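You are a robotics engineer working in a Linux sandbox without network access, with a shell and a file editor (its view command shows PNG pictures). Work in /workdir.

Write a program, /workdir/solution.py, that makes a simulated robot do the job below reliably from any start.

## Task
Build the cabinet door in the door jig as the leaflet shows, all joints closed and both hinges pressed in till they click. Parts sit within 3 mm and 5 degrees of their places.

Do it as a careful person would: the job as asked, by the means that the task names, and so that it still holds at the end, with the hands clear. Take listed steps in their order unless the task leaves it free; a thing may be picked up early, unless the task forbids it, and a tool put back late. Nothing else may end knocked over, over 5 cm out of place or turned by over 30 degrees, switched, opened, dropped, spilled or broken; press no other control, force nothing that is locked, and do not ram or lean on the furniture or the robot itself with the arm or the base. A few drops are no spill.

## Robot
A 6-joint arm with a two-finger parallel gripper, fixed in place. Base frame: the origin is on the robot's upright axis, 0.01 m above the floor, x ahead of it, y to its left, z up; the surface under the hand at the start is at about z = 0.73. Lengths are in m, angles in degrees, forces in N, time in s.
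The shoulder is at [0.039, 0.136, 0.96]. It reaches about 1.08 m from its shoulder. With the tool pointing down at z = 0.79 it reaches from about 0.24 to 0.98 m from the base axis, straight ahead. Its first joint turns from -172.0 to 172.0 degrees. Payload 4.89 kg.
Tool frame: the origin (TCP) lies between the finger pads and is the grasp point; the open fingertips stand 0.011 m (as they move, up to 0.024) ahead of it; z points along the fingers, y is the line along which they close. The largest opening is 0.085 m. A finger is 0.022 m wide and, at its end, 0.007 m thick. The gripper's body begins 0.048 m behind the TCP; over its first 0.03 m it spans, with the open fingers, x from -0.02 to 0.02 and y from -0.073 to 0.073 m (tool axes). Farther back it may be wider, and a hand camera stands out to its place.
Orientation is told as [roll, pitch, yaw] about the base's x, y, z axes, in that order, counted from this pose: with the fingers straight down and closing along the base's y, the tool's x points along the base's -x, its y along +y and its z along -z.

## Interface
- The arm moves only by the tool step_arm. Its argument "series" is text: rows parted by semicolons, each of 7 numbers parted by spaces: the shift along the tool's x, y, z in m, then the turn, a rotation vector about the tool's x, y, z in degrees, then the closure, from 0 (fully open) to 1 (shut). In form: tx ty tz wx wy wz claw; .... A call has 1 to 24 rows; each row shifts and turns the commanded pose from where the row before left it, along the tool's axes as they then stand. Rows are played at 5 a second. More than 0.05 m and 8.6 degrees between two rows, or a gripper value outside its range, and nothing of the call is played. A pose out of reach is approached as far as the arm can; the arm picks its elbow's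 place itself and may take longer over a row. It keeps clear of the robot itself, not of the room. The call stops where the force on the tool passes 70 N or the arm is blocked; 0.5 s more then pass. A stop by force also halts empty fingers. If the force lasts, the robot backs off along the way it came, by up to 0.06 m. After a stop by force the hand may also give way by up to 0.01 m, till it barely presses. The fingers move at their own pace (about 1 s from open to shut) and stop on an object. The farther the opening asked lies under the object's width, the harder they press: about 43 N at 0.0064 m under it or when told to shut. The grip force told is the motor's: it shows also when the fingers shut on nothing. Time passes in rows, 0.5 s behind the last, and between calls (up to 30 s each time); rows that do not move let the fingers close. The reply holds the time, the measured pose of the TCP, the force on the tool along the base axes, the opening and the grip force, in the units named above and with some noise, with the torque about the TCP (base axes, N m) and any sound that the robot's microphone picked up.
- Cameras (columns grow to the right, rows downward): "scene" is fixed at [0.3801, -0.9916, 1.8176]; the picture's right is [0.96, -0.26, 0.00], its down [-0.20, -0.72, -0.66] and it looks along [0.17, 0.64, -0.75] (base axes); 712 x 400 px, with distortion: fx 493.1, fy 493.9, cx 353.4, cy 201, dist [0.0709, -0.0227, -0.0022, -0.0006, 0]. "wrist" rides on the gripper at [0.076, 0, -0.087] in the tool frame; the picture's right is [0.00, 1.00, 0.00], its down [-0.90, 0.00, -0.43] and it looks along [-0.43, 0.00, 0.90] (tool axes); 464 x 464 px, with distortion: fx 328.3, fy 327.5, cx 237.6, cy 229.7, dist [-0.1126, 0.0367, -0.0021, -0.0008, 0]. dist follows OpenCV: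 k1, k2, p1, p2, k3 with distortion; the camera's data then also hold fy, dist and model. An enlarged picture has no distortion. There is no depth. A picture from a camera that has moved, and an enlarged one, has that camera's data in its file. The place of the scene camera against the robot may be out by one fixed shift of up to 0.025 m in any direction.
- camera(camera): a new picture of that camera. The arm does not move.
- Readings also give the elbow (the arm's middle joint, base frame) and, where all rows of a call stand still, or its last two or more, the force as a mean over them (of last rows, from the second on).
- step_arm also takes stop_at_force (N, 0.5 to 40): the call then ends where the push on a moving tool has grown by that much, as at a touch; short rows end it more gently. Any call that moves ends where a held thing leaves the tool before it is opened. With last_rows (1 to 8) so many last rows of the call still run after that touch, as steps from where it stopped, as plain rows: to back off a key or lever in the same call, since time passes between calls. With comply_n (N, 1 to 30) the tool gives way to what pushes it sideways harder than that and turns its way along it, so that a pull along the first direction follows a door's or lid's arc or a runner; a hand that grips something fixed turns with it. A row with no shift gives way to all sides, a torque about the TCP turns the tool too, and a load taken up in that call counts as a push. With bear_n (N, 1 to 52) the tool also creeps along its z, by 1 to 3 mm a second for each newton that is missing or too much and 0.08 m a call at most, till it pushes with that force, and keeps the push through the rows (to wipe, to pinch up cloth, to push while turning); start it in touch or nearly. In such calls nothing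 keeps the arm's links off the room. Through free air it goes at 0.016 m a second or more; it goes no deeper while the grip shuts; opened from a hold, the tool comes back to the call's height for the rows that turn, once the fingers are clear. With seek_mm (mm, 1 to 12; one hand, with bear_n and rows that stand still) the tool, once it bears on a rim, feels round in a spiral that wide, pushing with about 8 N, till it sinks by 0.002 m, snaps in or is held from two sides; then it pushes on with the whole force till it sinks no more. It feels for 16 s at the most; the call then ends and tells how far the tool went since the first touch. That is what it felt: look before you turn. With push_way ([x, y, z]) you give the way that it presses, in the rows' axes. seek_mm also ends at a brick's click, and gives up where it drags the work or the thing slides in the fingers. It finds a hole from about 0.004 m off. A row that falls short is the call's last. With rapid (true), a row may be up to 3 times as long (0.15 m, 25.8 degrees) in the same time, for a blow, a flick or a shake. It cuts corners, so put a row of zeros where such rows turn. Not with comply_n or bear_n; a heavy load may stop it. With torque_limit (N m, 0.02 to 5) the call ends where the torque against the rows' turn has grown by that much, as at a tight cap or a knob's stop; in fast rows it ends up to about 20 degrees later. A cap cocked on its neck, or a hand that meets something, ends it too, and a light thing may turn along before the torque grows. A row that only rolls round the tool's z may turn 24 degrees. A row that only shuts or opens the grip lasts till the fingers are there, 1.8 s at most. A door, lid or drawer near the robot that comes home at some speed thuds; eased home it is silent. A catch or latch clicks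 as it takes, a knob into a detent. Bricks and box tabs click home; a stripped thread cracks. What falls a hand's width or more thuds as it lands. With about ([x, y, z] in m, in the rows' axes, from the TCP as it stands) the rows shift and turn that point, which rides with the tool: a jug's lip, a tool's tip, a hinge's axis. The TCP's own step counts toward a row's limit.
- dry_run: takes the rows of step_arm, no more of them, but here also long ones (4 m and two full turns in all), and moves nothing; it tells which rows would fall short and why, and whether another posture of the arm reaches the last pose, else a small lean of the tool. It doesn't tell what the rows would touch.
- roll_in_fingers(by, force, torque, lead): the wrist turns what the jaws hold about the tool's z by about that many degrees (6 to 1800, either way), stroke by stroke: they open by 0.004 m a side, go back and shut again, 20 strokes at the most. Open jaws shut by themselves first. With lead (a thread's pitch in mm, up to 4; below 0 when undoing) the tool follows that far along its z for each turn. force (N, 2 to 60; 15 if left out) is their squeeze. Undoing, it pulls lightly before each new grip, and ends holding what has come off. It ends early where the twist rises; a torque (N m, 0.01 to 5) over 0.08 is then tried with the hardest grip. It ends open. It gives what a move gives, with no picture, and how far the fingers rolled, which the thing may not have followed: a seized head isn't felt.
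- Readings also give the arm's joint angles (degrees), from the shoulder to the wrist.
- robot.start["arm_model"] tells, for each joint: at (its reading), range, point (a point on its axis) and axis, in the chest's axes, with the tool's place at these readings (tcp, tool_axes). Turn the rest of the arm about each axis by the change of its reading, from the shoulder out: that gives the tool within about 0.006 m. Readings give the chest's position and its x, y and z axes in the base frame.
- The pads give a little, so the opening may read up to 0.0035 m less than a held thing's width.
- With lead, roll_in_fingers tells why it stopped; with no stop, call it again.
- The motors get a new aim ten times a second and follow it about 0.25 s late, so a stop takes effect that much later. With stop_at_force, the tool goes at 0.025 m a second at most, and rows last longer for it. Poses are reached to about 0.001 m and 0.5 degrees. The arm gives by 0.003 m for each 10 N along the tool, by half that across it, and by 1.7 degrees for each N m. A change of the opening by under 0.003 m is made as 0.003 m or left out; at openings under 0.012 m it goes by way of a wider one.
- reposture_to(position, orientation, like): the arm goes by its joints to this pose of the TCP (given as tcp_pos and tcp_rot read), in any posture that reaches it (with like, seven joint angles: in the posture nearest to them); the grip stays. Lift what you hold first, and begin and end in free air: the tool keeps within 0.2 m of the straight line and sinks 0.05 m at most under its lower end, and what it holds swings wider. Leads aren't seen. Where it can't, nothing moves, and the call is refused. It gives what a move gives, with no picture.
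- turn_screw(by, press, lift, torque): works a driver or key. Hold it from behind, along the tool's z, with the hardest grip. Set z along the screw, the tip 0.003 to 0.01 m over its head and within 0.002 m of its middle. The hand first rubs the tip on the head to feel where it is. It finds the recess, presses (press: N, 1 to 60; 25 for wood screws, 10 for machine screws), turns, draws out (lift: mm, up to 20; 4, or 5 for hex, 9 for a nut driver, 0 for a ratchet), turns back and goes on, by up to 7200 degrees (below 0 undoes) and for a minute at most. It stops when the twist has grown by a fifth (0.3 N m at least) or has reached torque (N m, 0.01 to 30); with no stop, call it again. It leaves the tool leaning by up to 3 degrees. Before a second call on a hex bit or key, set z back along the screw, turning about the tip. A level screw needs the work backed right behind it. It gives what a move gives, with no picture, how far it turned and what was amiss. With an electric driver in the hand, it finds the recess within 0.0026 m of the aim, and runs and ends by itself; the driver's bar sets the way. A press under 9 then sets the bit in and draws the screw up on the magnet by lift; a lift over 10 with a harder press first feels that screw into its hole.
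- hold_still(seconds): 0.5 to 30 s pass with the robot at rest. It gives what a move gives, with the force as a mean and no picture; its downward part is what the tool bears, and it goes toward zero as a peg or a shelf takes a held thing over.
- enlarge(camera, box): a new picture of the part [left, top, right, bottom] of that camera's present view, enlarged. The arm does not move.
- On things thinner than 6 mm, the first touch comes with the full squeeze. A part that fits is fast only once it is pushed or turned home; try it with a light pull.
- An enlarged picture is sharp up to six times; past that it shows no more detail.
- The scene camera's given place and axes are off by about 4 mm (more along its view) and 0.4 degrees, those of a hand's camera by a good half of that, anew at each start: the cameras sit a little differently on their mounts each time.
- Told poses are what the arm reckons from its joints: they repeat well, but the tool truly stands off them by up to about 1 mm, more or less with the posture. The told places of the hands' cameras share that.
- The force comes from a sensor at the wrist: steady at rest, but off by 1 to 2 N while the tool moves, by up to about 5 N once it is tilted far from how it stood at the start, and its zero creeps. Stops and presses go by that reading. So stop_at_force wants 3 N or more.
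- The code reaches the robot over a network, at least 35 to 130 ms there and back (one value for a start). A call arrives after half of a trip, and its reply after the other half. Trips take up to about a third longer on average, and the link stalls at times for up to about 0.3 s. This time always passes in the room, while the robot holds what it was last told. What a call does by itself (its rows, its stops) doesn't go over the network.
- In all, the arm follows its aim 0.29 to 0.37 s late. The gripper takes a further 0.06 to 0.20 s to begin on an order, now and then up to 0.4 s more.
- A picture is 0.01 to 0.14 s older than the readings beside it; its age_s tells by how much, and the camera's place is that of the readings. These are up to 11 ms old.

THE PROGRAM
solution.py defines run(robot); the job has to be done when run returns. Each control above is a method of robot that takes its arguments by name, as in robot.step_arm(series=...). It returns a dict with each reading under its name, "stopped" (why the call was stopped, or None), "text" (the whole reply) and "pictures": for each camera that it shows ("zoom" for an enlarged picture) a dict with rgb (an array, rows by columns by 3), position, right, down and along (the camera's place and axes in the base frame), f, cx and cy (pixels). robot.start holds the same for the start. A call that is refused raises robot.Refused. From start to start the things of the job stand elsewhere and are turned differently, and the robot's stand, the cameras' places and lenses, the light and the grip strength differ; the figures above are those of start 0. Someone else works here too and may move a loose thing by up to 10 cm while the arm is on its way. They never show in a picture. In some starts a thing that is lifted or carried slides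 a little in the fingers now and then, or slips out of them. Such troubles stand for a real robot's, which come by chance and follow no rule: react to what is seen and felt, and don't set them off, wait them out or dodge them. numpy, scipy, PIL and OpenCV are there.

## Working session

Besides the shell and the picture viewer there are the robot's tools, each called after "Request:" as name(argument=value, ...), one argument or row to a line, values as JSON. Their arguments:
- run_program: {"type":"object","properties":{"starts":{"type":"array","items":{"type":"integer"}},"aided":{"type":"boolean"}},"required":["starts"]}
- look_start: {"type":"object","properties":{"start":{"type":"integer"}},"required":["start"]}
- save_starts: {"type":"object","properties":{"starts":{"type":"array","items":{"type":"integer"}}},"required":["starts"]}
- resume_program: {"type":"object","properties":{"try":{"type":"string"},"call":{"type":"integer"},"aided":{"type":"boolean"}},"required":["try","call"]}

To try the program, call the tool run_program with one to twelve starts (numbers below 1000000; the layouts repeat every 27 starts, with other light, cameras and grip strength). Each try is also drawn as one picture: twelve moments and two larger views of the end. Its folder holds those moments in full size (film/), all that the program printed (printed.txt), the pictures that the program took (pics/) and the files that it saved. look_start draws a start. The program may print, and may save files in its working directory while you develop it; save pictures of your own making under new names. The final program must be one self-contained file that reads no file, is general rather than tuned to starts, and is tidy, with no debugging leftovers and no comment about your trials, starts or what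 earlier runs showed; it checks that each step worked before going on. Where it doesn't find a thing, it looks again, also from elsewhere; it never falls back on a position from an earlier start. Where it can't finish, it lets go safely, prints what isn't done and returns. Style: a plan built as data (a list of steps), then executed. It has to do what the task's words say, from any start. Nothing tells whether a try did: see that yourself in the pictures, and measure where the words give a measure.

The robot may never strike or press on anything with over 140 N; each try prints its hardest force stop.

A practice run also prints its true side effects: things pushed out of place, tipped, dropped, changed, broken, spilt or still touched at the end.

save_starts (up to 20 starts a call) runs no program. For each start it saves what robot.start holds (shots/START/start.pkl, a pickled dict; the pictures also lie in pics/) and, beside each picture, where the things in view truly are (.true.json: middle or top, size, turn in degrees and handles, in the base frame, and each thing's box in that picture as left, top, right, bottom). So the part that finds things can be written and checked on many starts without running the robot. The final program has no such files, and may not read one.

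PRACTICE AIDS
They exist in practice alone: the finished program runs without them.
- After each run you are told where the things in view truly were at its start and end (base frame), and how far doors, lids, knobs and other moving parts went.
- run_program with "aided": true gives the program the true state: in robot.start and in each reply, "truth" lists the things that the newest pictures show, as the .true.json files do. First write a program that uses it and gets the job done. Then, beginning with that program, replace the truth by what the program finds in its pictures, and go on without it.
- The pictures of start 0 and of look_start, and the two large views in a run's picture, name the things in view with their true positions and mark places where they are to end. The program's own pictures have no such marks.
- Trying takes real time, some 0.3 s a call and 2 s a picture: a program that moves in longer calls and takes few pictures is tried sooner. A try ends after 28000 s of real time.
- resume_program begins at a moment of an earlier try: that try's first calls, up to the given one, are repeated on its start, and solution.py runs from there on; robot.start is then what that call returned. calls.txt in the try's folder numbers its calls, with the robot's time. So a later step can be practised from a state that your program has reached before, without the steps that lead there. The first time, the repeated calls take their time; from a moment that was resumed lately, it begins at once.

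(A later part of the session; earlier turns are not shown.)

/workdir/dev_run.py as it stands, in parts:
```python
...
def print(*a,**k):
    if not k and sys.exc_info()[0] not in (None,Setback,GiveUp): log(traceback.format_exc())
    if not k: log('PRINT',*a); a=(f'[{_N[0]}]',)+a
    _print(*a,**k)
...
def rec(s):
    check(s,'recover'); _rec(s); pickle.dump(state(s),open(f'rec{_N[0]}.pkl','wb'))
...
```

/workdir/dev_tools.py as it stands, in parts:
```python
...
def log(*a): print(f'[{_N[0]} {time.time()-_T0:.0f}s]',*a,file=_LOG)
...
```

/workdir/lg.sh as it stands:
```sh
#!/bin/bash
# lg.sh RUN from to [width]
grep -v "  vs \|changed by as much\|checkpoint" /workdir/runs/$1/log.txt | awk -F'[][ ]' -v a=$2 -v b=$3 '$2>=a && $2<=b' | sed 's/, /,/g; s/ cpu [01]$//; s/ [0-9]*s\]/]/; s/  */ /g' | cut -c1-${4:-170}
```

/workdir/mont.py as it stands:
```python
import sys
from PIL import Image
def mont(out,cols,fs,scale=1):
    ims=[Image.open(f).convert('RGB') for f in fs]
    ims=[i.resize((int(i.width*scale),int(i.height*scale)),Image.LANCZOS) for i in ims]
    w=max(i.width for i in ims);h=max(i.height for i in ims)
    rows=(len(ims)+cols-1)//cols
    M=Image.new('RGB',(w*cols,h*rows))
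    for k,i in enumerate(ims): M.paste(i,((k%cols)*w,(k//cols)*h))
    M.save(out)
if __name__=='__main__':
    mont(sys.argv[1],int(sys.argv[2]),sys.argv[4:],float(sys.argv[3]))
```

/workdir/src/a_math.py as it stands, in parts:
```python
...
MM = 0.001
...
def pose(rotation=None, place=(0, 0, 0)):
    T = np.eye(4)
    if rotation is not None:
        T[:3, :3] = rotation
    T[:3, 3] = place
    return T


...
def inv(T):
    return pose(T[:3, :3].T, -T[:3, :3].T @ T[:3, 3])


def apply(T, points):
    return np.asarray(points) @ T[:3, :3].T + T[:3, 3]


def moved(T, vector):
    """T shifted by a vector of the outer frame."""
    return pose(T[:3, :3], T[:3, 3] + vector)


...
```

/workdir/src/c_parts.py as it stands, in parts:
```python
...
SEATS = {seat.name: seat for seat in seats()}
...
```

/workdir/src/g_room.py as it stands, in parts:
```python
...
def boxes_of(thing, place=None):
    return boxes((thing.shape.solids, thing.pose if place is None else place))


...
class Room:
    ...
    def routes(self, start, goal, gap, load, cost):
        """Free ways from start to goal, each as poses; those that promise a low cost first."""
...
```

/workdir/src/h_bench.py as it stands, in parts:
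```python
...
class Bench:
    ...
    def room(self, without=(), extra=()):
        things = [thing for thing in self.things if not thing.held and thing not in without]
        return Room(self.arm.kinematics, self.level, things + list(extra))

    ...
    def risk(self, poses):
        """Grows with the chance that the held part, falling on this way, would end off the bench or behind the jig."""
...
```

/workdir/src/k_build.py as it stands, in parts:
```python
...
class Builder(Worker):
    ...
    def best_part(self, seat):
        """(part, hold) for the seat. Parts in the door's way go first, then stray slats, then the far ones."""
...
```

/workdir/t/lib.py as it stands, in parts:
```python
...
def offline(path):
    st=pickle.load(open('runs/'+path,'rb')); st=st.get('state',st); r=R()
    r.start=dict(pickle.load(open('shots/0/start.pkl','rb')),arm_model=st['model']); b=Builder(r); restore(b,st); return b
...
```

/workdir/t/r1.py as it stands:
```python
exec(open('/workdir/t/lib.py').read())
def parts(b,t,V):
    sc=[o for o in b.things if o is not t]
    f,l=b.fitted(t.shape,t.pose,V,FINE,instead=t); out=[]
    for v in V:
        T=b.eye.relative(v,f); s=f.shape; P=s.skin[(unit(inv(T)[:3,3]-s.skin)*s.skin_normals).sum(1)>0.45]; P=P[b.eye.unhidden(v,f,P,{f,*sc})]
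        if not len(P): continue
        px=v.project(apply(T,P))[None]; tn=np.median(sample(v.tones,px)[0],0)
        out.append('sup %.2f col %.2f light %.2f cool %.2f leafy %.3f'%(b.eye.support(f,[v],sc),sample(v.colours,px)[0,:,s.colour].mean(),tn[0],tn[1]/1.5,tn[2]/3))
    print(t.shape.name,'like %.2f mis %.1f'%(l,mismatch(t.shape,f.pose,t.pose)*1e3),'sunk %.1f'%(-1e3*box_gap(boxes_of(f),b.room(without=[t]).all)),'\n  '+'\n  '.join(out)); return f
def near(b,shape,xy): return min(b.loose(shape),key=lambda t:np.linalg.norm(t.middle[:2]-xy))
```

Request:
run_program(
  starts=[93,94,95,96,97,120,121,122,123,124,115,119],
  aided=true,
)

```text
start 93: the program ran to its end; ended at 1379 s after 803 calls; force stops 0; side effects: none; picture: runs/043_start93/film.png
truly, at the start (base frame, m): plain stile middle [0.674, -0.113, 0.772], turned 80.0 degrees; end rail middle [0.884, 0.274, 0.764], turned -113.0 degrees; end rail middle [0.909, -0.036, 0.757], turned -169.0 degrees; center rail middle [0.771, 0.329, 0.757], turned -54.0 degrees; door slat middle [0.681, -0.447, 0.777], turned -99.0 degrees; door slat middle [0.716, -0.454, 0.777], turned -99.0 degrees; door slat middle [0.751, -0.461, 0.777], turned -99.0 degrees; door slat middle [0.787, -0.465, 0.777], turned -99.0 degrees; door slat middle [0.822, -0.474, 0.777], turned -99.0 degrees; door slat middle [0.859, -0.475, 0.777], turned -99.0 degrees; door slat middle [0.894, -0.484, 0.777], turned -99.0 degrees; door slat middle [0.929, -0.492, 0.777], turned -99.0 degrees; hinge stile middle [0.564, 0.182, 0.757], turned 94.0 degrees; cup hinge middle [0.949, 0.211, 0.785], turned 83.0 degrees; cup hinge middle [0.744, 0.401, 0.757], turned -92.0 degrees
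truly, at the end (base frame, m): plain stile middle [0.798, -0.138, 0.784], turned 92.0 degrees; end rail middle [0.792, 0.032, 0.881], turned -88.0 degrees; end rail middle [0.805, -0.308, 0.881], turned 92.0 degrees; center rail middle [0.799, -0.138, 0.881], turned 92.0 degrees; door slat middle [0.802, -0.221, 0.939], turned -88.0 degrees; door slat middle [0.802, -0.221, 0.9], turned -88.0 degrees; door slat middle [0.802, -0.22, 0.86], turned -88.0 degrees; door slat middle [0.802, -0.221, 0.821], turned -88.0 degrees; door slat middle [0.795, -0.056, 0.939], turned -88.0 degrees; door slat middle [0.796, -0.057, 0.9], turned -88.0 degrees; door slat middle [0.796, -0.056, 0.86], turned -88.0 degrees; door slat middle [0.795, -0.056, 0.821], turned -88.0 degrees; hinge stile middle [0.798, -0.138, 0.978], turned -88.0 degrees; cup hinge middle [0.766, -0.245, 0.981], turned -88.0 degrees; cup hinge middle [0.758, -0.035, 0.981], turned -88.0 degrees
[83] fit the plain stile: the cup hinge is not where it was
[205] fit the left rail: the end rail slipped out of the fingers
[803] The door is built.

start 94: the program ran to its end; ended at 1301 s after 815 calls; force stops 0; side effects: none; picture: runs/043_start94/film.png
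truly, at the start (base frame, m): plain stile middle [0.736, 0.018, 0.772], turned -88.0 degrees; end rail middle [0.934, 0.195, 0.763], turned 151.0 degrees; end rail middle [0.94, 0.088, 0.763], turned -23.0 degrees; center rail middle [0.7, 0.419, 0.757], turned 97.0 degrees; door slat middle [0.721, -0.425, 0.777], turned -63.0 degrees; door slat middle [0.754, -0.41, 0.777], turned -63.0 degrees; door slat middle [0.786, -0.395, 0.777], turned -63.0 degrees; door slat middle [0.817, -0.376, 0.777], turned -63.0 degrees; door slat middle [0.851, -0.363, 0.777], turned -63.0 degrees; door slat middle [0.881, -0.343, 0.777], turned -63.0 degrees; door slat middle [0.914, -0.329, 0.777], turned -63.0 degrees; door slat middle [0.947, -0.314, 0.777], turned -63.0 degrees; hinge stile middle [0.644, 0.187, 0.757], turned -97.0 degrees; cup hinge middle [0.845, 0.564, 0.757], turned 145.0 degrees; cup hinge middle [0.734, 0.508, 0.757], turned 60.0 degrees
truly, at the end (base frame, m): plain stile middle [0.844, 0.017, 0.784], turned 92.0 degrees; end rail middle [0.838, 0.187, 0.881], turned -88.0 degrees; end rail middle [0.85, -0.153, 0.881], turned 92.0 degrees; center rail middle [0.844, 0.017, 0.881], turned -88.0 degrees; door slat middle [0.847, -0.066, 0.939], turned 92.0 degrees; door slat middle [0.847, -0.066, 0.9], turned 92.0 degrees; door slat middle [0.847, -0.066, 0.86], turned 92.0 degrees; door slat middle [0.847, -0.066, 0.821], turned 92.0 degrees; door slat middle [0.841, 0.1, 0.939], turned 92.0 degrees; door slat middle [0.841, 0.1, 0.9], turned 92.0 degrees; door slat middle [0.841, 0.099, 0.86], turned 92.0 degrees; door slat middle [0.841, 0.099, 0.821], turned 92.0 degrees; hinge stile middle [0.843, 0.017, 0.978], turned -88.0 degrees;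 cup hinge middle [0.804, 0.121, 0.981], turned -88.0 degrees; cup hinge middle [0.811, -0.089, 0.981], turned -88.0 degrees
[815] The door is built.

start 95: the program ran to its end; ended at 1783 s after 1117 calls; force stops 0; side effects: cd hinge on the floor; picture: runs/043_start95/film.png
truly, at the start (base frame, m): plain stile middle [0.933, 0.068, 0.761], turned -85.0 degrees; end rail middle [0.802, -0.126, 0.757], turned -73.0 degrees; end rail middle [0.62, 0.103, 0.745], turned 0.0 degrees; center rail middle [0.709, 0.342, 0.745], turned 124.0 degrees; door slat middle [0.708, -0.549, 0.766], turned -66.0 degrees; door slat middle [0.741, -0.535, 0.766], turned -66.0 degrees; door slat middle [0.774, -0.522, 0.766], turned -66.0 degrees; door slat middle [0.806, -0.505, 0.766], turned -66.0 degrees; door slat middle [0.841, -0.494, 0.766], turned -66.0 degrees; door slat middle [0.872, -0.475, 0.766], turned -66.0 degrees; door slat middle [0.906, -0.464, 0.766], turned -66.0 degrees; door slat middle [0.94, -0.451, 0.766], turned -66.0 degrees; hinge stile middle [0.649, -0.199, 0.745], turned -81.0 degrees; cup hinge middle [0.82, 0.428, 0.746], turned -8.0 degrees; cup hinge middle [0.627, 0.363, 0.746], turned -54.0 degrees
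truly, at the end (base frame, m): plain stile middle [0.843, -0.125, 0.773], turned -85.0 degrees; end rail middle [0.828, 0.045, 0.87], turned -85.0 degrees; end rail middle [0.857, -0.294, 0.87], turned 95.0 degrees; center rail middle [0.843, -0.125, 0.87], turned -85.0 degrees; door slat middle [0.85, -0.207, 0.928], turned -85.0 degrees; door slat middle [0.85, -0.207, 0.889], turned 95.0 degrees; door slat middle [0.85, -0.207, 0.849], turned 95.0 degrees; door slat middle [0.85, -0.207, 0.81], turned 95.0 degrees; door slat middle [0.836, -0.043, 0.928], turned 95.0 degrees; door slat middle [0.836, -0.043, 0.889], turned 95.0 degrees; door slat middle [0.836, -0.043, 0.849], turned 95.0 degrees; door slat middle [0.836, -0.043, 0.81], turned 95.0 degrees; hinge stile middle [0.843, -0.125, 0.967], turned -85.0 degrees; cup hinge middle [0.771, -0.485, 0.013], turned -40.0 degrees; cup hinge middle [0.675, -0.365, 0.753], turned 46.0 degrees
[71] fit the plain stile: the end rail slipped out of the fingers
[781] fit the right hinge: the cup hinge is not seen under the fingers
[797] fit the right hinge: the cup hinge slipped out of the fingers
[816] fit the right hinge: the cup hinge is not where it was
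[842] fit the right hinge: the cup hinge slipped out of the fingers
[860] fit the right hinge: the cup hinge is not where it was
[877] fit the right hinge: the cup hinge is not where it was
[894] fit the right hinge: the cup hinge is not where it was
[911] fit the right hinge: the cup hinge is not where it was
[928] fit the right hinge: the cup hinge is not where it was
[945] fit the right hinge: the cup hinge is not where it was
[962] fit the right hinge: the cup hinge is not where it was
[979] fit the right hinge: the cup hinge is not where it was
[996] fit the right hinge: the cup hinge is not where it was
[1013] fit the right hinge: the cup hinge is not where it was
[1030] fit the right hinge: the cup hinge is not where it was
[1047] fit the right hinge: the cup hinge is not where it was
[1064] fit the right hinge: the cup hinge is not where it was
[1081] fit the right hinge: the cup hinge is not where it was
[1098] fit the right hinge: the cup hinge is not where it was
[1115] fit the right hinge: the cup hinge is not where it was
[1117] Not done: fit the right hinge; fit the left hinge; check the door; take the hand away

start 96: the program ran to its end; ended at 1477 s after 807 calls; force stops 0; side effects: none; picture: runs/043_start96/film.png
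truly, at the start (base frame, m): plain stile middle [0.694, -0.087, 0.757], turned -85.0 degrees; end rail middle [0.885, 0.208, 0.741], turned -164.0 degrees; end rail middle [0.893, -0.101, 0.748], turned 122.0 degrees; center rail middle [0.751, 0.315, 0.741], turned 80.0 degrees; door slat middle [0.557, -0.454, 0.762], turned -87.0 degrees; door slat middle [0.593, -0.454, 0.762], turned -87.0 degrees; door slat middle [0.629, -0.453, 0.762], turned -87.0 degrees; door slat middle [0.665, -0.449, 0.762], turned -87.0 degrees; door slat middle [0.701, -0.45, 0.762], turned -87.0 degrees; door slat middle [0.737, -0.444, 0.762], turned -87.0 degrees; door slat middle [0.773, -0.445, 0.762], turned -87.0 degrees; door slat middle [0.809, -0.445, 0.762], turned -87.0 degrees; hinge stile middle [0.583, -0.095, 0.741], turned -98.0 degrees; cup hinge middle [0.851, 0.367, 0.742], turned 150.0 degrees; cup hinge middle [0.602, 0.376, 0.742], turned 165.0 degrees
truly, at the end (base frame, m): plain stile middle [0.778, -0.129, 0.769], turned -94.0 degrees; end rail middle [0.766, -0.299, 0.866], turned 86.0 degrees; end rail middle [0.79, 0.041, 0.866], turned -94.0 degrees; center rail middle [0.778, -0.129, 0.866], turned -94.0 degrees; door slat middle [0.773, -0.211, 0.884], turned -94.0 degrees; door slat middle [0.773, -0.211, 0.845], turned -94.0 degrees; door slat middle [0.772, -0.212, 0.806], turned -94.0 degrees; door slat middle [0.784, -0.047, 0.924], turned -94.0 degrees; door slat middle [0.784, -0.047, 0.884], turned -94.0 degrees; door slat middle [0.773, -0.212, 0.924], turned 86.0 degrees; door slat middle [0.784, -0.046, 0.845], turned -94.0 degrees; door slat middle [0.784, -0.047, 0.806], turned -94.0 degrees; hinge stile middle [0.778, -0.129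, 0.963], turned -94.0 degrees; cup hinge middle [0.749, -0.022, 0.965], turned -94.0 degrees; cup hinge middle [0.734, -0.231, 0.965], turned -94.0 degrees
[314] fit the left slat 3: the slat slipped out of the fingers
[328] fit the left slat 3: the slat is not in its seat
[557] fit the right slat 4: the slat is not where it was
[589] fit the right slat 4: the slat is not where it was
[807] The door is built.

start 97: the program ran to its end; ended at 1955 s after 1073 calls; force stops 0; side effects: none; picture: runs/043_start97/film.png
truly, at the start (base frame, m): plain stile middle [0.633, -0.045, 0.768], turned 94.0 degrees; end rail middle [0.802, 0.39, 0.752], turned 85.0 degrees; end rail middle [0.527, 0.292, 0.752], turned 141.0 degrees; center rail middle [0.743, 0.003, 0.764], turned 97.0 degrees; door slat middle [0.665, -0.367, 0.772], turned -82.0 degrees; door slat middle [0.7, -0.363, 0.772], turned -82.0 degrees; door slat middle [0.736, -0.359, 0.772], turned -82.0 degrees; door slat middle [0.772, -0.352, 0.772], turned -82.0 degrees; door slat middle [0.808, -0.35, 0.772], turned -82.0 degrees; door slat middle [0.843, -0.341, 0.772], turned -82.0 degrees; door slat middle [0.879, -0.34, 0.772], turned -82.0 degrees; door slat middle [0.915, -0.336, 0.772], turned -82.0 degrees; hinge stile middle [0.553, -0.019, 0.752], turned -93.0 degrees; cup hinge middle [0.833, 0.2, 0.753], turned -25.0 degrees; cup hinge middle [0.916, 0.296, 0.753], turned 88.0 degrees
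truly, at the end (base frame, m): plain stile middle [0.762, -0.003, 0.78], turned -90.0 degrees; end rail middle [0.763, -0.173, 0.877], turned 90.0 degrees; end rail middle [0.762, 0.167, 0.877], turned -90.0 degrees; center rail middle [0.762, -0.003, 0.877], turned 90.0 degrees; door slat middle [0.763, -0.086, 0.935], turned -89.0 degrees; door slat middle [0.763, -0.086, 0.895], turned -90.0 degrees; door slat middle [0.763, -0.086, 0.856], turned -90.0 degrees; door slat middle [0.762, -0.086, 0.816], turned -90.0 degrees; door slat middle [0.762, 0.078, 0.935], turned -90.0 degrees; door slat middle [0.762, 0.079, 0.895], turned -90.0 degrees; door slat middle [0.763, 0.079, 0.856], turned -90.0 degrees; door slat middle [0.762, 0.079, 0.816], turned -90.0 degrees; hinge stile middle [0.762, -0.004, 0.974], turned -90.0 degrees; cup hinge middle [0.727, -0.109, 0.977], turned -90.0 degrees; cup hinge middle [0.972, 0.258, 0.753], turned 127.0 degrees
[85] fit the plain stile: the cup hinge is not seen under the fingers
[93] fit the plain stile: the cup hinge is not where it was
[664] fit the right hinge: the cup hinge slipped out of the fingers
[729] fit the left hinge: the cup hinge cannot be gripped as it lies
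[747] fit the left hinge: the cup hinge cannot be gripped as it lies
[765] fit the left hinge: the cup hinge cannot be gripped as it lies
[783] fit the left hinge: the cup hinge cannot be gripped as it lies
[801] fit the left hinge: the cup hinge cannot be gripped as it lies
[819] fit the left hinge: the cup hinge cannot be gripped as it lies
[837] fit the left hinge: the cup hinge cannot be gripped as it lies
[855] fit the left hinge: the cup hinge cannot be gripped as it lies
[873] fit the left hinge: the cup hinge cannot be gripped as it lies
[891] fit the left hinge: the cup hinge cannot be gripped as it lies
[909] fit the left hinge: the cup hinge cannot be gripped as it lies
[927] fit the left hinge: the cup hinge cannot be gripped as it lies
[945] fit the left hinge: the cup hinge cannot be gripped as it lies
[963] fit the left hinge: the cup hinge cannot be gripped as it lies
[981] fit the left hinge: the cup hinge cannot be gripped as it lies
[999] fit the left hinge: the cup hinge cannot be gripped as it lies
[1017] fit the left hinge: the cup hinge cannot be gripped as it lies
[1035] fit the left hinge: the cup hinge cannot be gripped as it lies
[1053] fit the left hinge: the cup hinge cannot be gripped as it lies
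[1071] fit the left hinge: the cup hinge cannot be gripped as it lies
[1073] Not done: fit the left hinge; check the door; take the hand away

start 120: the program ran to its end; ended at 1277 s after 823 calls; force stops 0; side effects: none; picture: runs/043_start120/film.png
truly, at the start (base frame, m): plain stile middle [0.674, -0.113, 0.761], turned 80.0 degrees; end rail middle [0.884, 0.274, 0.753], turned -113.0 degrees; end rail middle [0.909, -0.036, 0.746], turned -169.0 degrees; center rail middle [0.771, 0.329, 0.746], turned -54.0 degrees; door slat middle [0.681, -0.447, 0.766], turned -99.0 degrees; door slat middle [0.716, -0.454, 0.766], turned -99.0 degrees; door slat middle [0.751, -0.461, 0.766], turned -99.0 degrees; door slat middle [0.787, -0.465, 0.766], turned -99.0 degrees; door slat middle [0.822, -0.474, 0.766], turned -99.0 degrees; door slat middle [0.859, -0.475, 0.766], turned -99.0 degrees; door slat middle [0.894, -0.484, 0.766], turned -99.0 degrees; door slat middle [0.929, -0.492, 0.766], turned -99.0 degrees; hinge stile middle [0.564, 0.182, 0.746], turned 94.0 degrees; cup hinge middle [0.949, 0.211, 0.774], turned 83.0 degrees; cup hinge middle [0.744, 0.401, 0.746], turned -92.0 degrees
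truly, at the end (base frame, m): plain stile middle [0.798, -0.137, 0.773], turned 92.0 degrees; end rail middle [0.805, -0.307, 0.87], turned 92.0 degrees; end rail middle [0.792, 0.033, 0.87], turned -88.0 degrees; center rail middle [0.799, -0.137, 0.87], turned 92.0 degrees; door slat middle [0.802, -0.219, 0.928], turned 92.0 degrees; door slat middle [0.802, -0.219, 0.889], turned 92.0 degrees; door slat middle [0.802, -0.22, 0.849], turned 92.0 degrees; door slat middle [0.802, -0.219, 0.81], turned 92.0 degrees; door slat middle [0.795, -0.054, 0.928], turned 92.0 degrees; door slat middle [0.795, -0.055, 0.889], turned 92.0 degrees; door slat middle [0.796, -0.055, 0.849], turned 92.0 degrees; door slat middle [0.795, -0.055, 0.81], turned 92.0 degrees; hinge stile middle [0.798, -0.137, 0.967], turned -88.0 degrees; cup hinge middle [0.766, -0.243, 0.97], turned -88.0 degrees; cup hinge middle [0.758, -0.034, 0.97], turned -88.0 degrees
[68] fit the plain stile: the cup hinge is not where it was
[823] The door is built.

start 121: the program ran to its end; ended at 1267 s after 790 calls; force stops 0; side effects: none; picture: runs/043_start121/film.png
truly, at the start (base frame, m): plain stile middle [0.736, 0.018, 0.774], turned -88.0 degrees; end rail middle [0.934, 0.195, 0.765], turned 151.0 degrees; end rail middle [0.94, 0.088, 0.764], turned -23.0 degrees; center rail middle [0.7, 0.419, 0.758], turned 97.0 degrees; door slat middle [0.721, -0.425, 0.778], turned -63.0 degrees; door slat middle [0.754, -0.41, 0.778], turned -63.0 degrees; door slat middle [0.786, -0.395, 0.778], turned -63.0 degrees; door slat middle [0.817, -0.376, 0.778], turned -63.0 degrees; door slat middle [0.851, -0.363, 0.778], turned -63.0 degrees; door slat middle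 [0.881, -0.343, 0.778], turned -63.0 degrees; door slat middle [0.914, -0.329, 0.778], turned -63.0 degrees; door slat middle [0.947, -0.314, 0.778], turned -63.0 degrees; hinge stile middle [0.644, 0.187, 0.758], turned -97.0 degrees; cup hinge middle [0.845, 0.564, 0.759], turned 145.0 degrees; cup hinge middle [0.734, 0.508, 0.759], turned 60.0 degrees
truly, at the end (base frame, m): plain stile middle [0.844, 0.017, 0.786], turned -88.0 degrees; end rail middle [0.838, 0.187, 0.883], turned -88.0 degrees; end rail middle [0.85, -0.153, 0.883], turned 92.0 degrees; center rail middle [0.844, 0.017, 0.883], turned -88.0 degrees; door slat middle [0.847, -0.066, 0.941], turned 92.0 degrees; door slat middle [0.847, -0.065, 0.901], turned 92.0 degrees; door slat middle [0.847, -0.065, 0.862], turned 92.0 degrees; door slat middle [0.847, -0.065, 0.822], turned 92.0 degrees; door slat middle [0.841, 0.099, 0.941], turned 92.0 degrees; door slat middle [0.841, 0.099, 0.901], turned 92.0 degrees; door slat middle [0.841, 0.1, 0.862], turned 92.0 degrees; door slat middle [0.841, 0.099, 0.822], turned 92.0 degrees; hinge stile middle [0.843, 0.017, 0.98], turned -88.0 degrees; cup hinge middle [0.804, 0.12, 0.982], turned -88.0 degrees; cup hinge middle [0.811, -0.09, 0.982], turned -88.0 degrees
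[790] The door is built.

start 122: the program ran to its end; ended at 1143 s after 732 calls; force stops 0; side effects: none; picture: runs/043_start122/film.png
truly, at the start (base frame, m): plain stile middle [0.933, 0.068, 0.765], turned -85.0 degrees; end rail middle [0.802, -0.126, 0.762], turned -73.0 degrees; end rail middle [0.62, 0.103, 0.75], turned 0.0 degrees; center rail middle [0.709, 0.342, 0.75], turned 124.0 degrees; door slat middle [0.708, -0.549, 0.77], turned -66.0 degrees; door slat middle [0.741, -0.535, 0.77], turned -66.0 degrees; door slat middle [0.774, -0.522, 0.77], turned -66.0 degrees; door slat middle [0.806, -0.505, 0.77], turned -66.0 degrees; door slat middle [0.841, -0.494, 0.77], turned -66.0 degrees; door slat middle [0.872, -0.475, 0.77], turned -66.0 degrees; door slat middle [0.906, -0.464, 0.77], turned -66.0 degrees; door slat middle [0.94, -0.451, 0.77], turned -66.0 degrees; hinge stile middle [0.649, -0.199, 0.75], turned -81.0 degrees; cup hinge middle [0.82, 0.428, 0.75], turned -8.0 degrees; cup hinge middle [0.627, 0.363, 0.75], turned -54.0 degrees; rail block middle [0.767, 0.169, 0.756], turned -85.0 degrees
truly, at the end (base frame, m): plain stile middle [0.842, -0.125, 0.777], turned -85.0 degrees; end rail middle [0.856, -0.294, 0.874], turned 95.0 degrees; end rail middle [0.827, 0.045, 0.874], turned -85.0 degrees; center rail middle [0.842, -0.125, 0.874], turned -85.0 degrees; door slat middle [0.849, -0.207, 0.932], turned -85.0 degrees; door slat middle [0.849, -0.208, 0.893], turned -85.0 degrees; door slat middle [0.849, -0.208, 0.853], turned -85.0 degrees; door slat middle [0.849, -0.208, 0.814], turned -85.0 degrees; door slat middle [0.835, -0.043, 0.932], turned -85.0 degrees; door slat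 middle [0.835, -0.043, 0.893], turned -85.0 degrees; door slat middle [0.835, -0.043, 0.853], turned -85.0 degrees; door slat middle [0.835, -0.043, 0.814], turned 95.0 degrees; hinge stile middle [0.842, -0.125, 0.971], turned -85.0 degrees; cup hinge middle [0.815, -0.233, 0.974], turned -85.0 degrees; cup hinge middle [0.797, -0.024, 0.974], turned -85.0 degrees
[732] The door is built.

start 123: the program ran to its end; ended at 1410 s after 867 calls; force stops 0; side effects: none; picture: runs/043_start123/film.png
truly, at the start (base frame, m): plain stile middle [0.694, -0.088, 0.769], turned -85.0 degrees; end rail middle [0.885, 0.208, 0.753], turned -164.0 degrees; end rail middle [0.893, -0.101, 0.76], turned 122.0 degrees; center rail middle [0.751, 0.315, 0.753], turned 80.0 degrees; door slat middle [0.557, -0.455, 0.774], turned -87.0 degrees; door slat middle [0.593, -0.454, 0.774], turned -87.0 degrees; door slat middle [0.629, -0.453, 0.774], turned -87.0 degrees; door slat middle [0.665, -0.449, 0.774], turned -87.0 degrees; door slat middle [0.701, -0.45, 0.774], turned -87.0 degrees; door slat middle [0.737, -0.444, 0.774], turned -87.0 degrees; door slat middle [0.773, -0.445, 0.774], turned -87.0 degrees; door slat middle [0.809, -0.445, 0.774], turned -87.0 degrees; hinge stile middle [0.583, -0.095, 0.753], turned -98.0 degrees; cup hinge middle [0.851, 0.367, 0.754], turned 150.0 degrees; cup hinge middle [0.602, 0.376, 0.754], turned 165.0 degrees; rail block middle [0.723, 0.228, 0.76], turned -100.0 degrees
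truly, at the end (base frame, m): plain stile middle [0.778, -0.13, 0.781], turned -94.0 degrees; end rail middle [0.79, 0.04, 0.878], turned -94.0 degrees; end rail middle [0.766, -0.3, 0.878], turned 86.0 degrees; center rail middle [0.778, -0.13, 0.878], turned -94.0 degrees; door slat middle [0.773, -0.212, 0.936], turned 86.0 degrees; door slat middle [0.773, -0.212, 0.896], turned 86.0 degrees; door slat middle [0.773, -0.212, 0.857], turned 86.0 degrees; door slat middle [0.772, -0.212, 0.818], turned 86.0 degrees; door slat middle [0.784, -0.048, 0.936], turned 86.0 degrees; door slat middle [0.784, -0.048, 0.896], turned 86.0 degrees; door slat middle [0.784, -0.048, 0.857], turned 86.0 degrees; door slat middle [0.784, -0.048, 0.818], turned 86.0 degrees; hinge stile middle [0.778, -0.13, 0.975], turned -94.0 degrees; cup hinge middle [0.749, -0.023, 0.977], turned -94.0 degrees; cup hinge middle [0.734, -0.232, 0.977], turned -94.0 degrees
[69] fit the plain stile: the end rail slipped out of the fingers
[191] fit the left rail: the end rail is not seen under the fingers
[199] fit the left rail: the end rail is not where it was
[402] fit the left slat 3: the slat slipped out of the fingers
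[861] check the door: the top of the door stood 2.2 mm out and was trued up
[867] The door is built.

start 124: the program ran to its end; ended at 1568 s after 935 calls; force stops 0; side effects: none; picture: runs/043_start124/film.png
truly, at the start (base frame, m): plain stile middle [0.633, -0.045, 0.757], turned 94.0 degrees; end rail middle [0.802, 0.39, 0.742], turned 85.0 degrees; end rail middle [0.527, 0.292, 0.742], turned 141.0 degrees; center rail middle [0.743, 0.003, 0.754], turned 97.0 degrees; door slat middle [0.665, -0.367, 0.762], turned -82.0 degrees; door slat middle [0.7, -0.363, 0.762], turned -82.0 degrees; door slat middle [0.736, -0.359, 0.762], turned -82.0 degrees; door slat middle [0.772, -0.352, 0.762], turned -82.0 degrees; door slat middle [0.808, -0.35, 0.762], turned -82.0 degrees; door slat middle [0.843, -0.341, 0.762], turned -82.0 degrees; door slat middle [0.879, -0.34, 0.762], turned -82.0 degrees; door slat middle [0.915, -0.336, 0.762], turned -82.0 degrees; hinge stile middle [0.553, -0.019, 0.742], turned -93.0 degrees; cup hinge middle [0.833, 0.2, 0.742], turned -25.0 degrees; cup hinge middle [0.916, 0.296, 0.742], turned 88.0 degrees; slat block middle [0.79, -0.351, 0.743], turned -82.0 degrees
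truly, at the end (base frame, m): plain stile middle [0.762, -0.004, 0.769], turned 90.0 degrees; end rail middle [0.762, -0.174, 0.866], turned 90.0 degrees; end rail middle [0.762, 0.166, 0.866], turned -90.0 degrees; center rail middle [0.762, -0.004, 0.866], turned -90.0 degrees; door slat middle [0.762, -0.086, 0.925], turned -90.0 degrees; door slat middle [0.762, -0.086, 0.885], turned -90.0 degrees; door slat middle [0.763, -0.086, 0.846], turned 90.0 degrees; door slat middle [0.762, -0.087, 0.806], turned -90.0 degrees; door slat middle [0.762, 0.079, 0.925], turned -90.0 degrees; door slat middle [0.762, 0.079, 0.885], turned -90.0 degrees; door slat middle [0.762, 0.078, 0.846], turned -90.0 degrees; door slat middle [0.762, 0.078, 0.806], turned -90.0 degrees; hinge stile middle [0.762, -0.004, 0.964], turned -90.0 degrees; cup hinge middle [0.726, 0.101, 0.967], turned -90.0 degrees; cup hinge middle [0.726, -0.109, 0.967], turned -90.0 degrees
[470] fit the left slat 4: the slat slipped out of the fingers
[572] fit the right slat 2: the slat is not where it was
[713] fit the hinge stile: the hinge stile slipped out of the fingers
[834] fit the left hinge: the cup hinge slipped out of the fingers
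[854] fit the left hinge: the cup hinge is not seen under the fingers
[935] The door is built.

start 115: the program ran to its end; ended at 1295 s after 823 calls; force stops 0; side effects: none; picture: runs/043_start115/film.png
truly, at the start (base frame, m): plain stile middle [0.771, -0.08, 0.767], turned -82.0 degrees; end rail middle [0.639, 0.235, 0.752], turned 11.0 degrees; end rail middle [0.921, 0.294, 0.752], turned -162.0 degrees; center rail middle [0.727, 0.367, 0.752], turned 88.0 degrees; door slat middle [0.719, -0.424, 0.772], turned -86.0 degrees; door slat middle [0.755, -0.423, 0.772], turned -86.0 degrees; door slat middle [0.791, -0.421, 0.772], turned -86.0 degrees; door slat middle [0.827, -0.416, 0.772], turned -86.0 degrees; door slat middle [0.863, -0.417, 0.772], turned -86.0 degrees; door slat middle [0.898, -0.409, 0.772], turned -86.0 degrees; door slat middle [0.935, -0.41, 0.772], turned -86.0 degrees; door slat middle [0.971, -0.409, 0.772], turned -86.0 degrees; hinge stile middle [0.644, -0.082, 0.752], turned -89.0 degrees; cup hinge middle [0.681, 0.426, 0.752], turned 88.0 degrees; cup hinge middle [0.908, 0.116, 0.78], turned 54.0 degrees; rail block middle [0.785, 0.241, 0.758], turned -86.0 degrees
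truly, at the end (base frame, m): plain stile middle [0.854, -0.054, 0.779], turned -86.0 degrees; end rail middle [0.866, -0.224, 0.876], turned 94.0 degrees; end rail middle [0.843, 0.116, 0.876], turned -86.0 degrees; center rail middle [0.855, -0.054, 0.876], turned -86.0 degrees; door slat middle [0.86, -0.136, 0.934], turned 94.0 degrees; door slat middle [0.86, -0.136, 0.895], turned 94.0 degrees; door slat middle [0.86, -0.136, 0.855], turned 94.0 degrees; door slat middle [0.86, -0.136, 0.816], turned 94.0 degrees; door slat middle [0.849, 0.029, 0.934], turned 93.0 degrees; door slat middle [0.849, 0.028, 0.895], turned 94.0 degrees; door slat middle [0.849, 0.028, 0.855], turned 94.0 degrees; door slat middle [0.849, 0.029, 0.816], turned 94.0 degrees; hinge stile middle [0.854, -0.055, 0.973], turned -86.0 degrees; cup hinge middle [0.811, 0.048, 0.976], turned -86.0 degrees; cup hinge middle [0.825, -0.162, 0.976], turned -86.0 degrees
[64] fit the plain stile: the cup hinge is not seen under the fingers
[823] The door is built.

start 119: the program ran to its end; ended at 1335 s after 871 calls; force stops 0; side effects: none; picture: runs/043_start119/film.png
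truly, at the start (base frame, m): plain stile middle [0.609, 0.024, 0.757], turned -97.0 degrees; end rail middle [0.871, 0.057, 0.741], turned 155.0 degrees; end rail middle [0.83, 0.026, 0.76], turned -147.0 degrees; center rail middle [0.702, -0.015, 0.753], turned -162.0 degrees; door slat middle [0.526, -0.328, 0.762], turned -118.0 degrees; door slat middle [0.557, -0.346, 0.762], turned -118.0 degrees; door slat middle [0.589, -0.364, 0.762], turned -118.0 degrees; door slat middle [0.621, -0.379, 0.762], turned -118.0 degrees; door slat middle [0.651, -0.399, 0.762], turned -118.0 degrees; door slat middle [0.685, -0.412, 0.762], turned -118.0 degrees; door slat middle [0.715, -0.432, 0.762], turned -118.0 degrees; door slat middle [0.746, -0.451, 0.762], turned -118.0 degrees; hinge stile middle [0.535, -0.035, 0.741], turned -94.0 degrees; cup hinge middle [0.549, 0.305, 0.742], turned 155.0 degrees; cup hinge middle [0.629, 0.462, 0.742], turned 41.0 degrees; rail block middle [0.786, 0.229, 0.748], turned -109.0 degrees
truly, at the end (base frame, m): plain stile middle [0.73, -0.039, 0.769], turned -93.0 degrees; end rail middle [0.722, -0.209, 0.866], turned 87.0 degrees; end rail middle [0.737, 0.131, 0.866], turned -93.0 degrees; center rail middle [0.73, -0.039, 0.866], turned -93.0 degrees; door slat middle [0.726, -0.121, 0.924], turned -93.0 degrees; door slat middle [0.726, -0.121, 0.885], turned -93.0 degrees; door slat middle [0.726, -0.122, 0.845], turned -93.0 degrees; door slat middle [0.726, -0.122, 0.806], turned -93.0 degrees; door slat middle [0.734, 0.043, 0.924], turned -93.0 degrees; door slat middle [0.734, 0.043, 0.885], turned -93.0 degrees; door slat middle [0.733, 0.044, 0.845], turned -93.0 degrees; door slat middle [0.733, 0.044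, 0.806], turned -93.0 degrees; hinge stile middle [0.729, -0.039, 0.963], turned -93.0 degrees; cup hinge middle [0.689, -0.142, 0.965], turned -93.0 degrees; cup hinge middle [0.698, 0.068, 0.965], turned -93.0 degrees
[260] fit the right rail: the end rail is not seen under the fingers
[268] fit the right rail: the end rail is not where it was
[871] The door is built.
```

```bash
cd /workdir; ./lg.sh 043_start95 660 880 190 | grep -v "hardest\|true \|door \[" | grep -A100 "STEP fit the right hinge" | head -50; grep -n "cup hinge" runs/043_start95/log.txt | grep -v "vs cup" | head -8 | cut -c1-170
```

```text
[773] STEP fit the right hinge t=1142
[773] next_move cup hinge seat=True cost 0.5 grip [0.0,-44.2,24.4] [-100.84,-100.84,-41.77] open 36 rock 0
[779] refresh cup hinge [823.7,453.4,752.4] [16.59,-0.76,-8.18] [0.2,0.9,-0.2]
[779] next_move cup hinge seat=True cost 0.2 grip [0.0,-44.2,24.4] [-100.84,-100.84,-41.77] open 36 rock 0
[781] PRINT fit the right hinge: the cup hinge is not seen under the fingers
[782] next_move cup hinge seat=True cost 0.8 grip [0.0,-39.2,26.0] [-110.4,-110.4,-29.58] open 36 rock 0
[789] refresh cup hinge [647.1,377.8,752.1] [15.48,-7.17,-53.21] [0.2,0.1,-0.5]
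[789] next_move cup hinge seat=True cost 0.9 grip [0.0,-39.2,26.0] [-110.4,-110.4,-29.58] open 36 rock 0
[795] take gap 17.9/17.5
[796] ! heard: thud | stopped in row 23: the held thing left the tool; the commanded pose is now the measured one [0.3,0.1,-0.7] 0.0
[797] PRINT fit the right hinge: the cup hinge slipped out of the fingers
[809] find_missing [] [('cup hinge',[0.1,-0.3,-0.5])] cpu 5
[809] find_missing [] [('cup hinge',[0.1,-0.3,-0.5])]
[809] next_move cup hinge seat=True cost 1.0 grip [0.0,-33.3,25.8] [-119.27,-119.27,-15.7] open 36 rock 0
[816] PRINT fit the right hinge: the cup hinge is not where it was
[827] find_missing [] [('cup hinge',[0.4,0.8,-0.9])] cpu 5
[827] find_missing [] [('cup hinge',[0.4,0.8,-0.9])]
[827] next_move cup hinge seat=True cost 0.5 grip [0.0,-39.2,26.0] [-110.4,-110.4,-29.58] open 36 rock 0
[833] refresh cup hinge [860.1,497.8,752.2] [16.59,-0.89,-8.91] [0.2,0.3,-0.4]
[833] next_move cup hinge seat=True cost 0.0 grip [0.0,-44.2,24.4] [-100.84,-100.84,-41.77] open 36 rock 0
[840] take gap 17.9/17.5
[841] ! heard: thud | stopped in row 24: the held thing left the tool; the commanded pose is now the measured one [-0.1,0.4,-0.3] 0.0
[842] ! heard: thud [0.0,0.4,-0.2] 0.0
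[842] PRINT fit the right hinge: the cup hinge slipped out of the fingers
[854] find_missing [] [('cup hinge',[124.6,270.1,20.7])] cpu 5
[854] find_missing [] [('cup hinge',[124.6,270.1,20.7])]
[854] next_move cup hinge seat=True cost 0.0 grip [0.0,-44.2,24.4] [-100.84,-100.84,-41.77] open 36 rock 0
[860] PRINT fit the right hinge: the cup hinge is not where it was
[871] find_missing [] [('cup hinge',[115.6,249.8,20.7])] cpu 6
[871] find_missing [] [('cup hinge',[115.6,249.8,20.7])]
[871] next_move cup hinge seat=True cost 0.0 grip [0.0,-56.2,24.1] [-97.52,-97.52,-45.48] open 36 rock 0
[877] PRINT fit the right hinge: the cup hinge is not where it was
2:[37 320s]   find_missing [] [('cup hinge', [0.1, 0.2, -0.1])] cpu 37
365:[773 1846s]   next_move cup hinge seat=True cost 0.5 grip [0.0, -44.2, 24.4] [-100.84, -100.84, -41.77] open 36 rock 0 cpu 0
366:[779 1856s]   refresh cup hinge [823.7, 453.4, 752.4] [16.59, -0.76, -8.18] [0.2, 0.9, -0.2] cpu 1
367:[779 1856s]   next_move cup hinge seat=True cost 0.2 grip [0.0, -44.2, 24.4] [-100.84, -100.84, -41.77] open 36 rock 0 cpu 0
368:[781 1861s] PRINT fit the right hinge: the cup hinge is not seen under the fingers
370:[782 1862s]   next_move cup hinge seat=True cost 0.8 grip [0.0, -39.2, 26.0] [-110.4, -110.4, -29.58] open 36 rock 0 cpu 0
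371:[789 1871s]   refresh cup hinge [647.1, 377.8, 752.1] [15.48, -7.17, -53.21] [0.2, 0.1, -0.5] cpu 1
372:[789 1871s]   next_move cup hinge seat=True cost 0.9 grip [0.0, -39.2, 26.0] [-110.4, -110.4, -29.58] open 36 rock 0 cpu 0
```

```bash
cd /workdir && cat > /tmp/a.py <<'E'
exec(open('/workdir/t/r1.py').read())
for n in (797,842):
    b=offline(f'043_start95/ck{n}.pkl'); print('lost at',b.last_seen,b.last_seen[2]-b.level,'door frame',apply(inv(b.jig.pose),b.last_seen))
b=offline('043_start95/ck773.pkl'); seat=SEATS['right hinge']
t,h=b.best_part(seat); tool=t.pose@h.grip.tool; t.pose=inv(h.grip.tool); t.held=True; b.grip=h.grip
way=b.jig.pose[:3,:3]@seat.way; goal=moved(b.jig.pose@seat.pose,-way*(seat.stroke+25)*MM)@h.grip.tool; start=moved(tool,.055*Z)
W=list(itertools.islice(b.room().routes(start,goal,.018,boxes_of(t),b.risk),10)); w=min(W,key=b.risk)
print(len(w)); print(' '.join(str((apply(T,t.middle)*100-[0,0,b.level*100]).round().astype(int).tolist()) for T in w))
print([round(b.risk(w),2) for w in W])
E
python3 /tmp/a.py; python3 mont.py t/a.png 2 0.9 $(ls runs/043_start95/film/* | sed -n '10p;12p')
```

```text
lost at [ 0.78  -0.235  0.963] 0.22760177216666788 door frame [ 0.105 -0.071  0.216]
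lost at [ 0.779 -0.234  0.972] 0.2364330173081155 door frame [ 0.104 -0.073  0.224]
24
[81, 40, 7] [80, 36, 7] [80, 33, 7] [79, 29, 7] [78, 26, 7] [77, 23, 8] [76, 19, 8] [75, 16, 8] [74, 12, 8] [73, 9, 9] [73, 6, 9] [72, 2, 9] [71, -1, 9] [70, -5, 9] [69, -8, 10] [68, -12, 10] [67, -15, 10] [66, -19, 10] [66, -20, 10] [68, -20, 13] [71, -21, 16] [73, -22, 18] [76, -23, 21] [78, -24, 23]
[np.float64(3.16), np.float64(3.21), np.float64(3.47), np.float64(4.1), np.float64(4.24), np.float64(5.12), np.float64(5.24), np.float64(5.08), np.float64(5.3), np.float64(5.27)]
```

View /workdir/t/a.png

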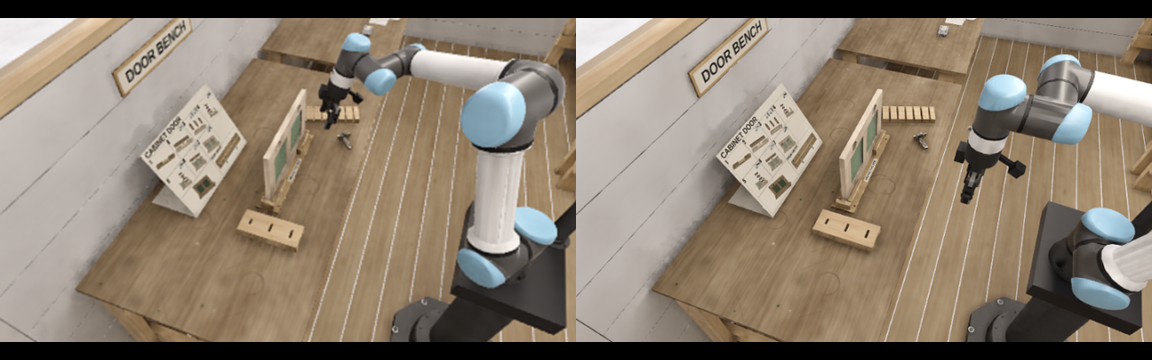

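```bash
cd /workdir && cat > t/falls.py <<'E'
exec(open('/workdir/t/lib.py').read())
for run in sys.argv[1:]:
    run=run[5:]; txt=open(f'runs/{run}/log.txt').read()
    for m in re.finditer(r'\[(\d+) \d+s\] PRINT [^:]*: the (.*) slipped out',txt):
        n=int(m[1])
        if m[2]!='cup hinge': continue
        b=offline(f'{run}/ck{n}.pkl'); rs=sorted(c for c in [int(re.findall(r'rec(\d+)',f)[0]) for f in glob.glob(f'runs/{run}/rec*.pkl')] if c>n)
        d=lambda p:(apply(inv(b.jig.pose),p)*100).round().astype(int).tolist()
        pre=txt[max(0,m.start()-700):m.start()]; drop=re.findall(r'DROP cup hinge (\[.*?\])',pre)
        f=rs and offline(f'{run}/rec{rs[0]}.pkl').things[-1]
        print(run,n,'seen',d(b.last_seen),'found',f and d(f.middle),drop,re.findall(r'row \d+',pre)[-1:],pre.count('thud'))
E
python3 t/falls.py runs/03[2-9]_* runs/04*_*
```

```text
033_start30 968 seen [-8, -15, 28] found [0, -26, 0] ['[-156.2, -115.6, 244.7]'] ['row 12'] 1
033_start35 1456 seen [-32, -22, 7] found [-33, -21, 1] ['[-269.2, -225.4, 55.4]'] ['row 8'] 0
033_start36 73 seen [-43, 5, 5] found [-40, -2, 0] ['[-431.9, -8.8, 94.6]'] ['row 10'] 1
033_start38 707 seen [-21, -13, 14] found [-33, -12, 0] ['[-212.2, -136.6, 115.5]'] ['row 10'] 1
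033_start40 1866 seen [-32, -13, 14] found [-4, -4, 2] ['[-315.8, -116.1, 151.4]'] ['row 15'] 3Traceback (most recent call last):
  File "/workdir/t/falls.py", line 3, in <module>
    run=run[5:]; txt=open(f'runs/{run}/log.txt').read()
                     ~~~~^^^^^^^^^^^^^^^^^^^^^^^
FileNotFoundError: [Errno 2] No such file or directory: 'runs/034_start35/log.txt'
```

```bash
cd /workdir && python3 t/falls.py runs/04*_* 2>&1 | tail -20
```

```text
040_start54 838 seen [-13, -8, 21] found [-25, 23, 1] [] ['row 18'] 3
040_start55 741 seen [-38, 2, 15] found [-35, 17, 0] [] ['row 5'] 0
041_start56 848 seen [-38, 4, 10] found [-36, 12, 0] ['[-421.8, 101.3, 73.7]'] ['row 2'] 0
041_start57 1011 seen [-18, -12, 7] found [-16, -13, 0] ['[-267.1, -120.9, 67.4]'] ['row 8'] 0
041_start59 930 seen [-32, -15, 8] found [-35, -20, 0] ['[-446.7, -164.4, 61.3]'] ['row 3'] 0
041_start59 1474 seen [2, -14, 26] found [-27, 23, 0] [] ['row 16'] 2
041_start62 830 seen [-42, -12, 6] found [-38, -7, 0] ['[-451.3, -137.9, 65.0]'] ['row 6'] 0
041_start63 74 seen [-26, -6, 11] found [-4, -15, 0] ['[-246.2, -101.6, 130.5]'] ['row 11'] 0
042_start86 770 seen [-42, -16, 4] found [-43, -14, 0] [] ['row 11'] 0
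043_start124 834 seen [1, -13, 9] found [12, -19, 0] [] ['row 16'] 0
043_start95 797 seen [10, -7, 22] found [23, -19, 0] [] ['row 23'] 1
043_start95 842 seen [10, -7, 22] found [-3, -4, 3] [] ['row 24'] 2
043_start97 664 seen [53, -3, 5] found [53, -4, 0] [] ['row 7'] 0
```

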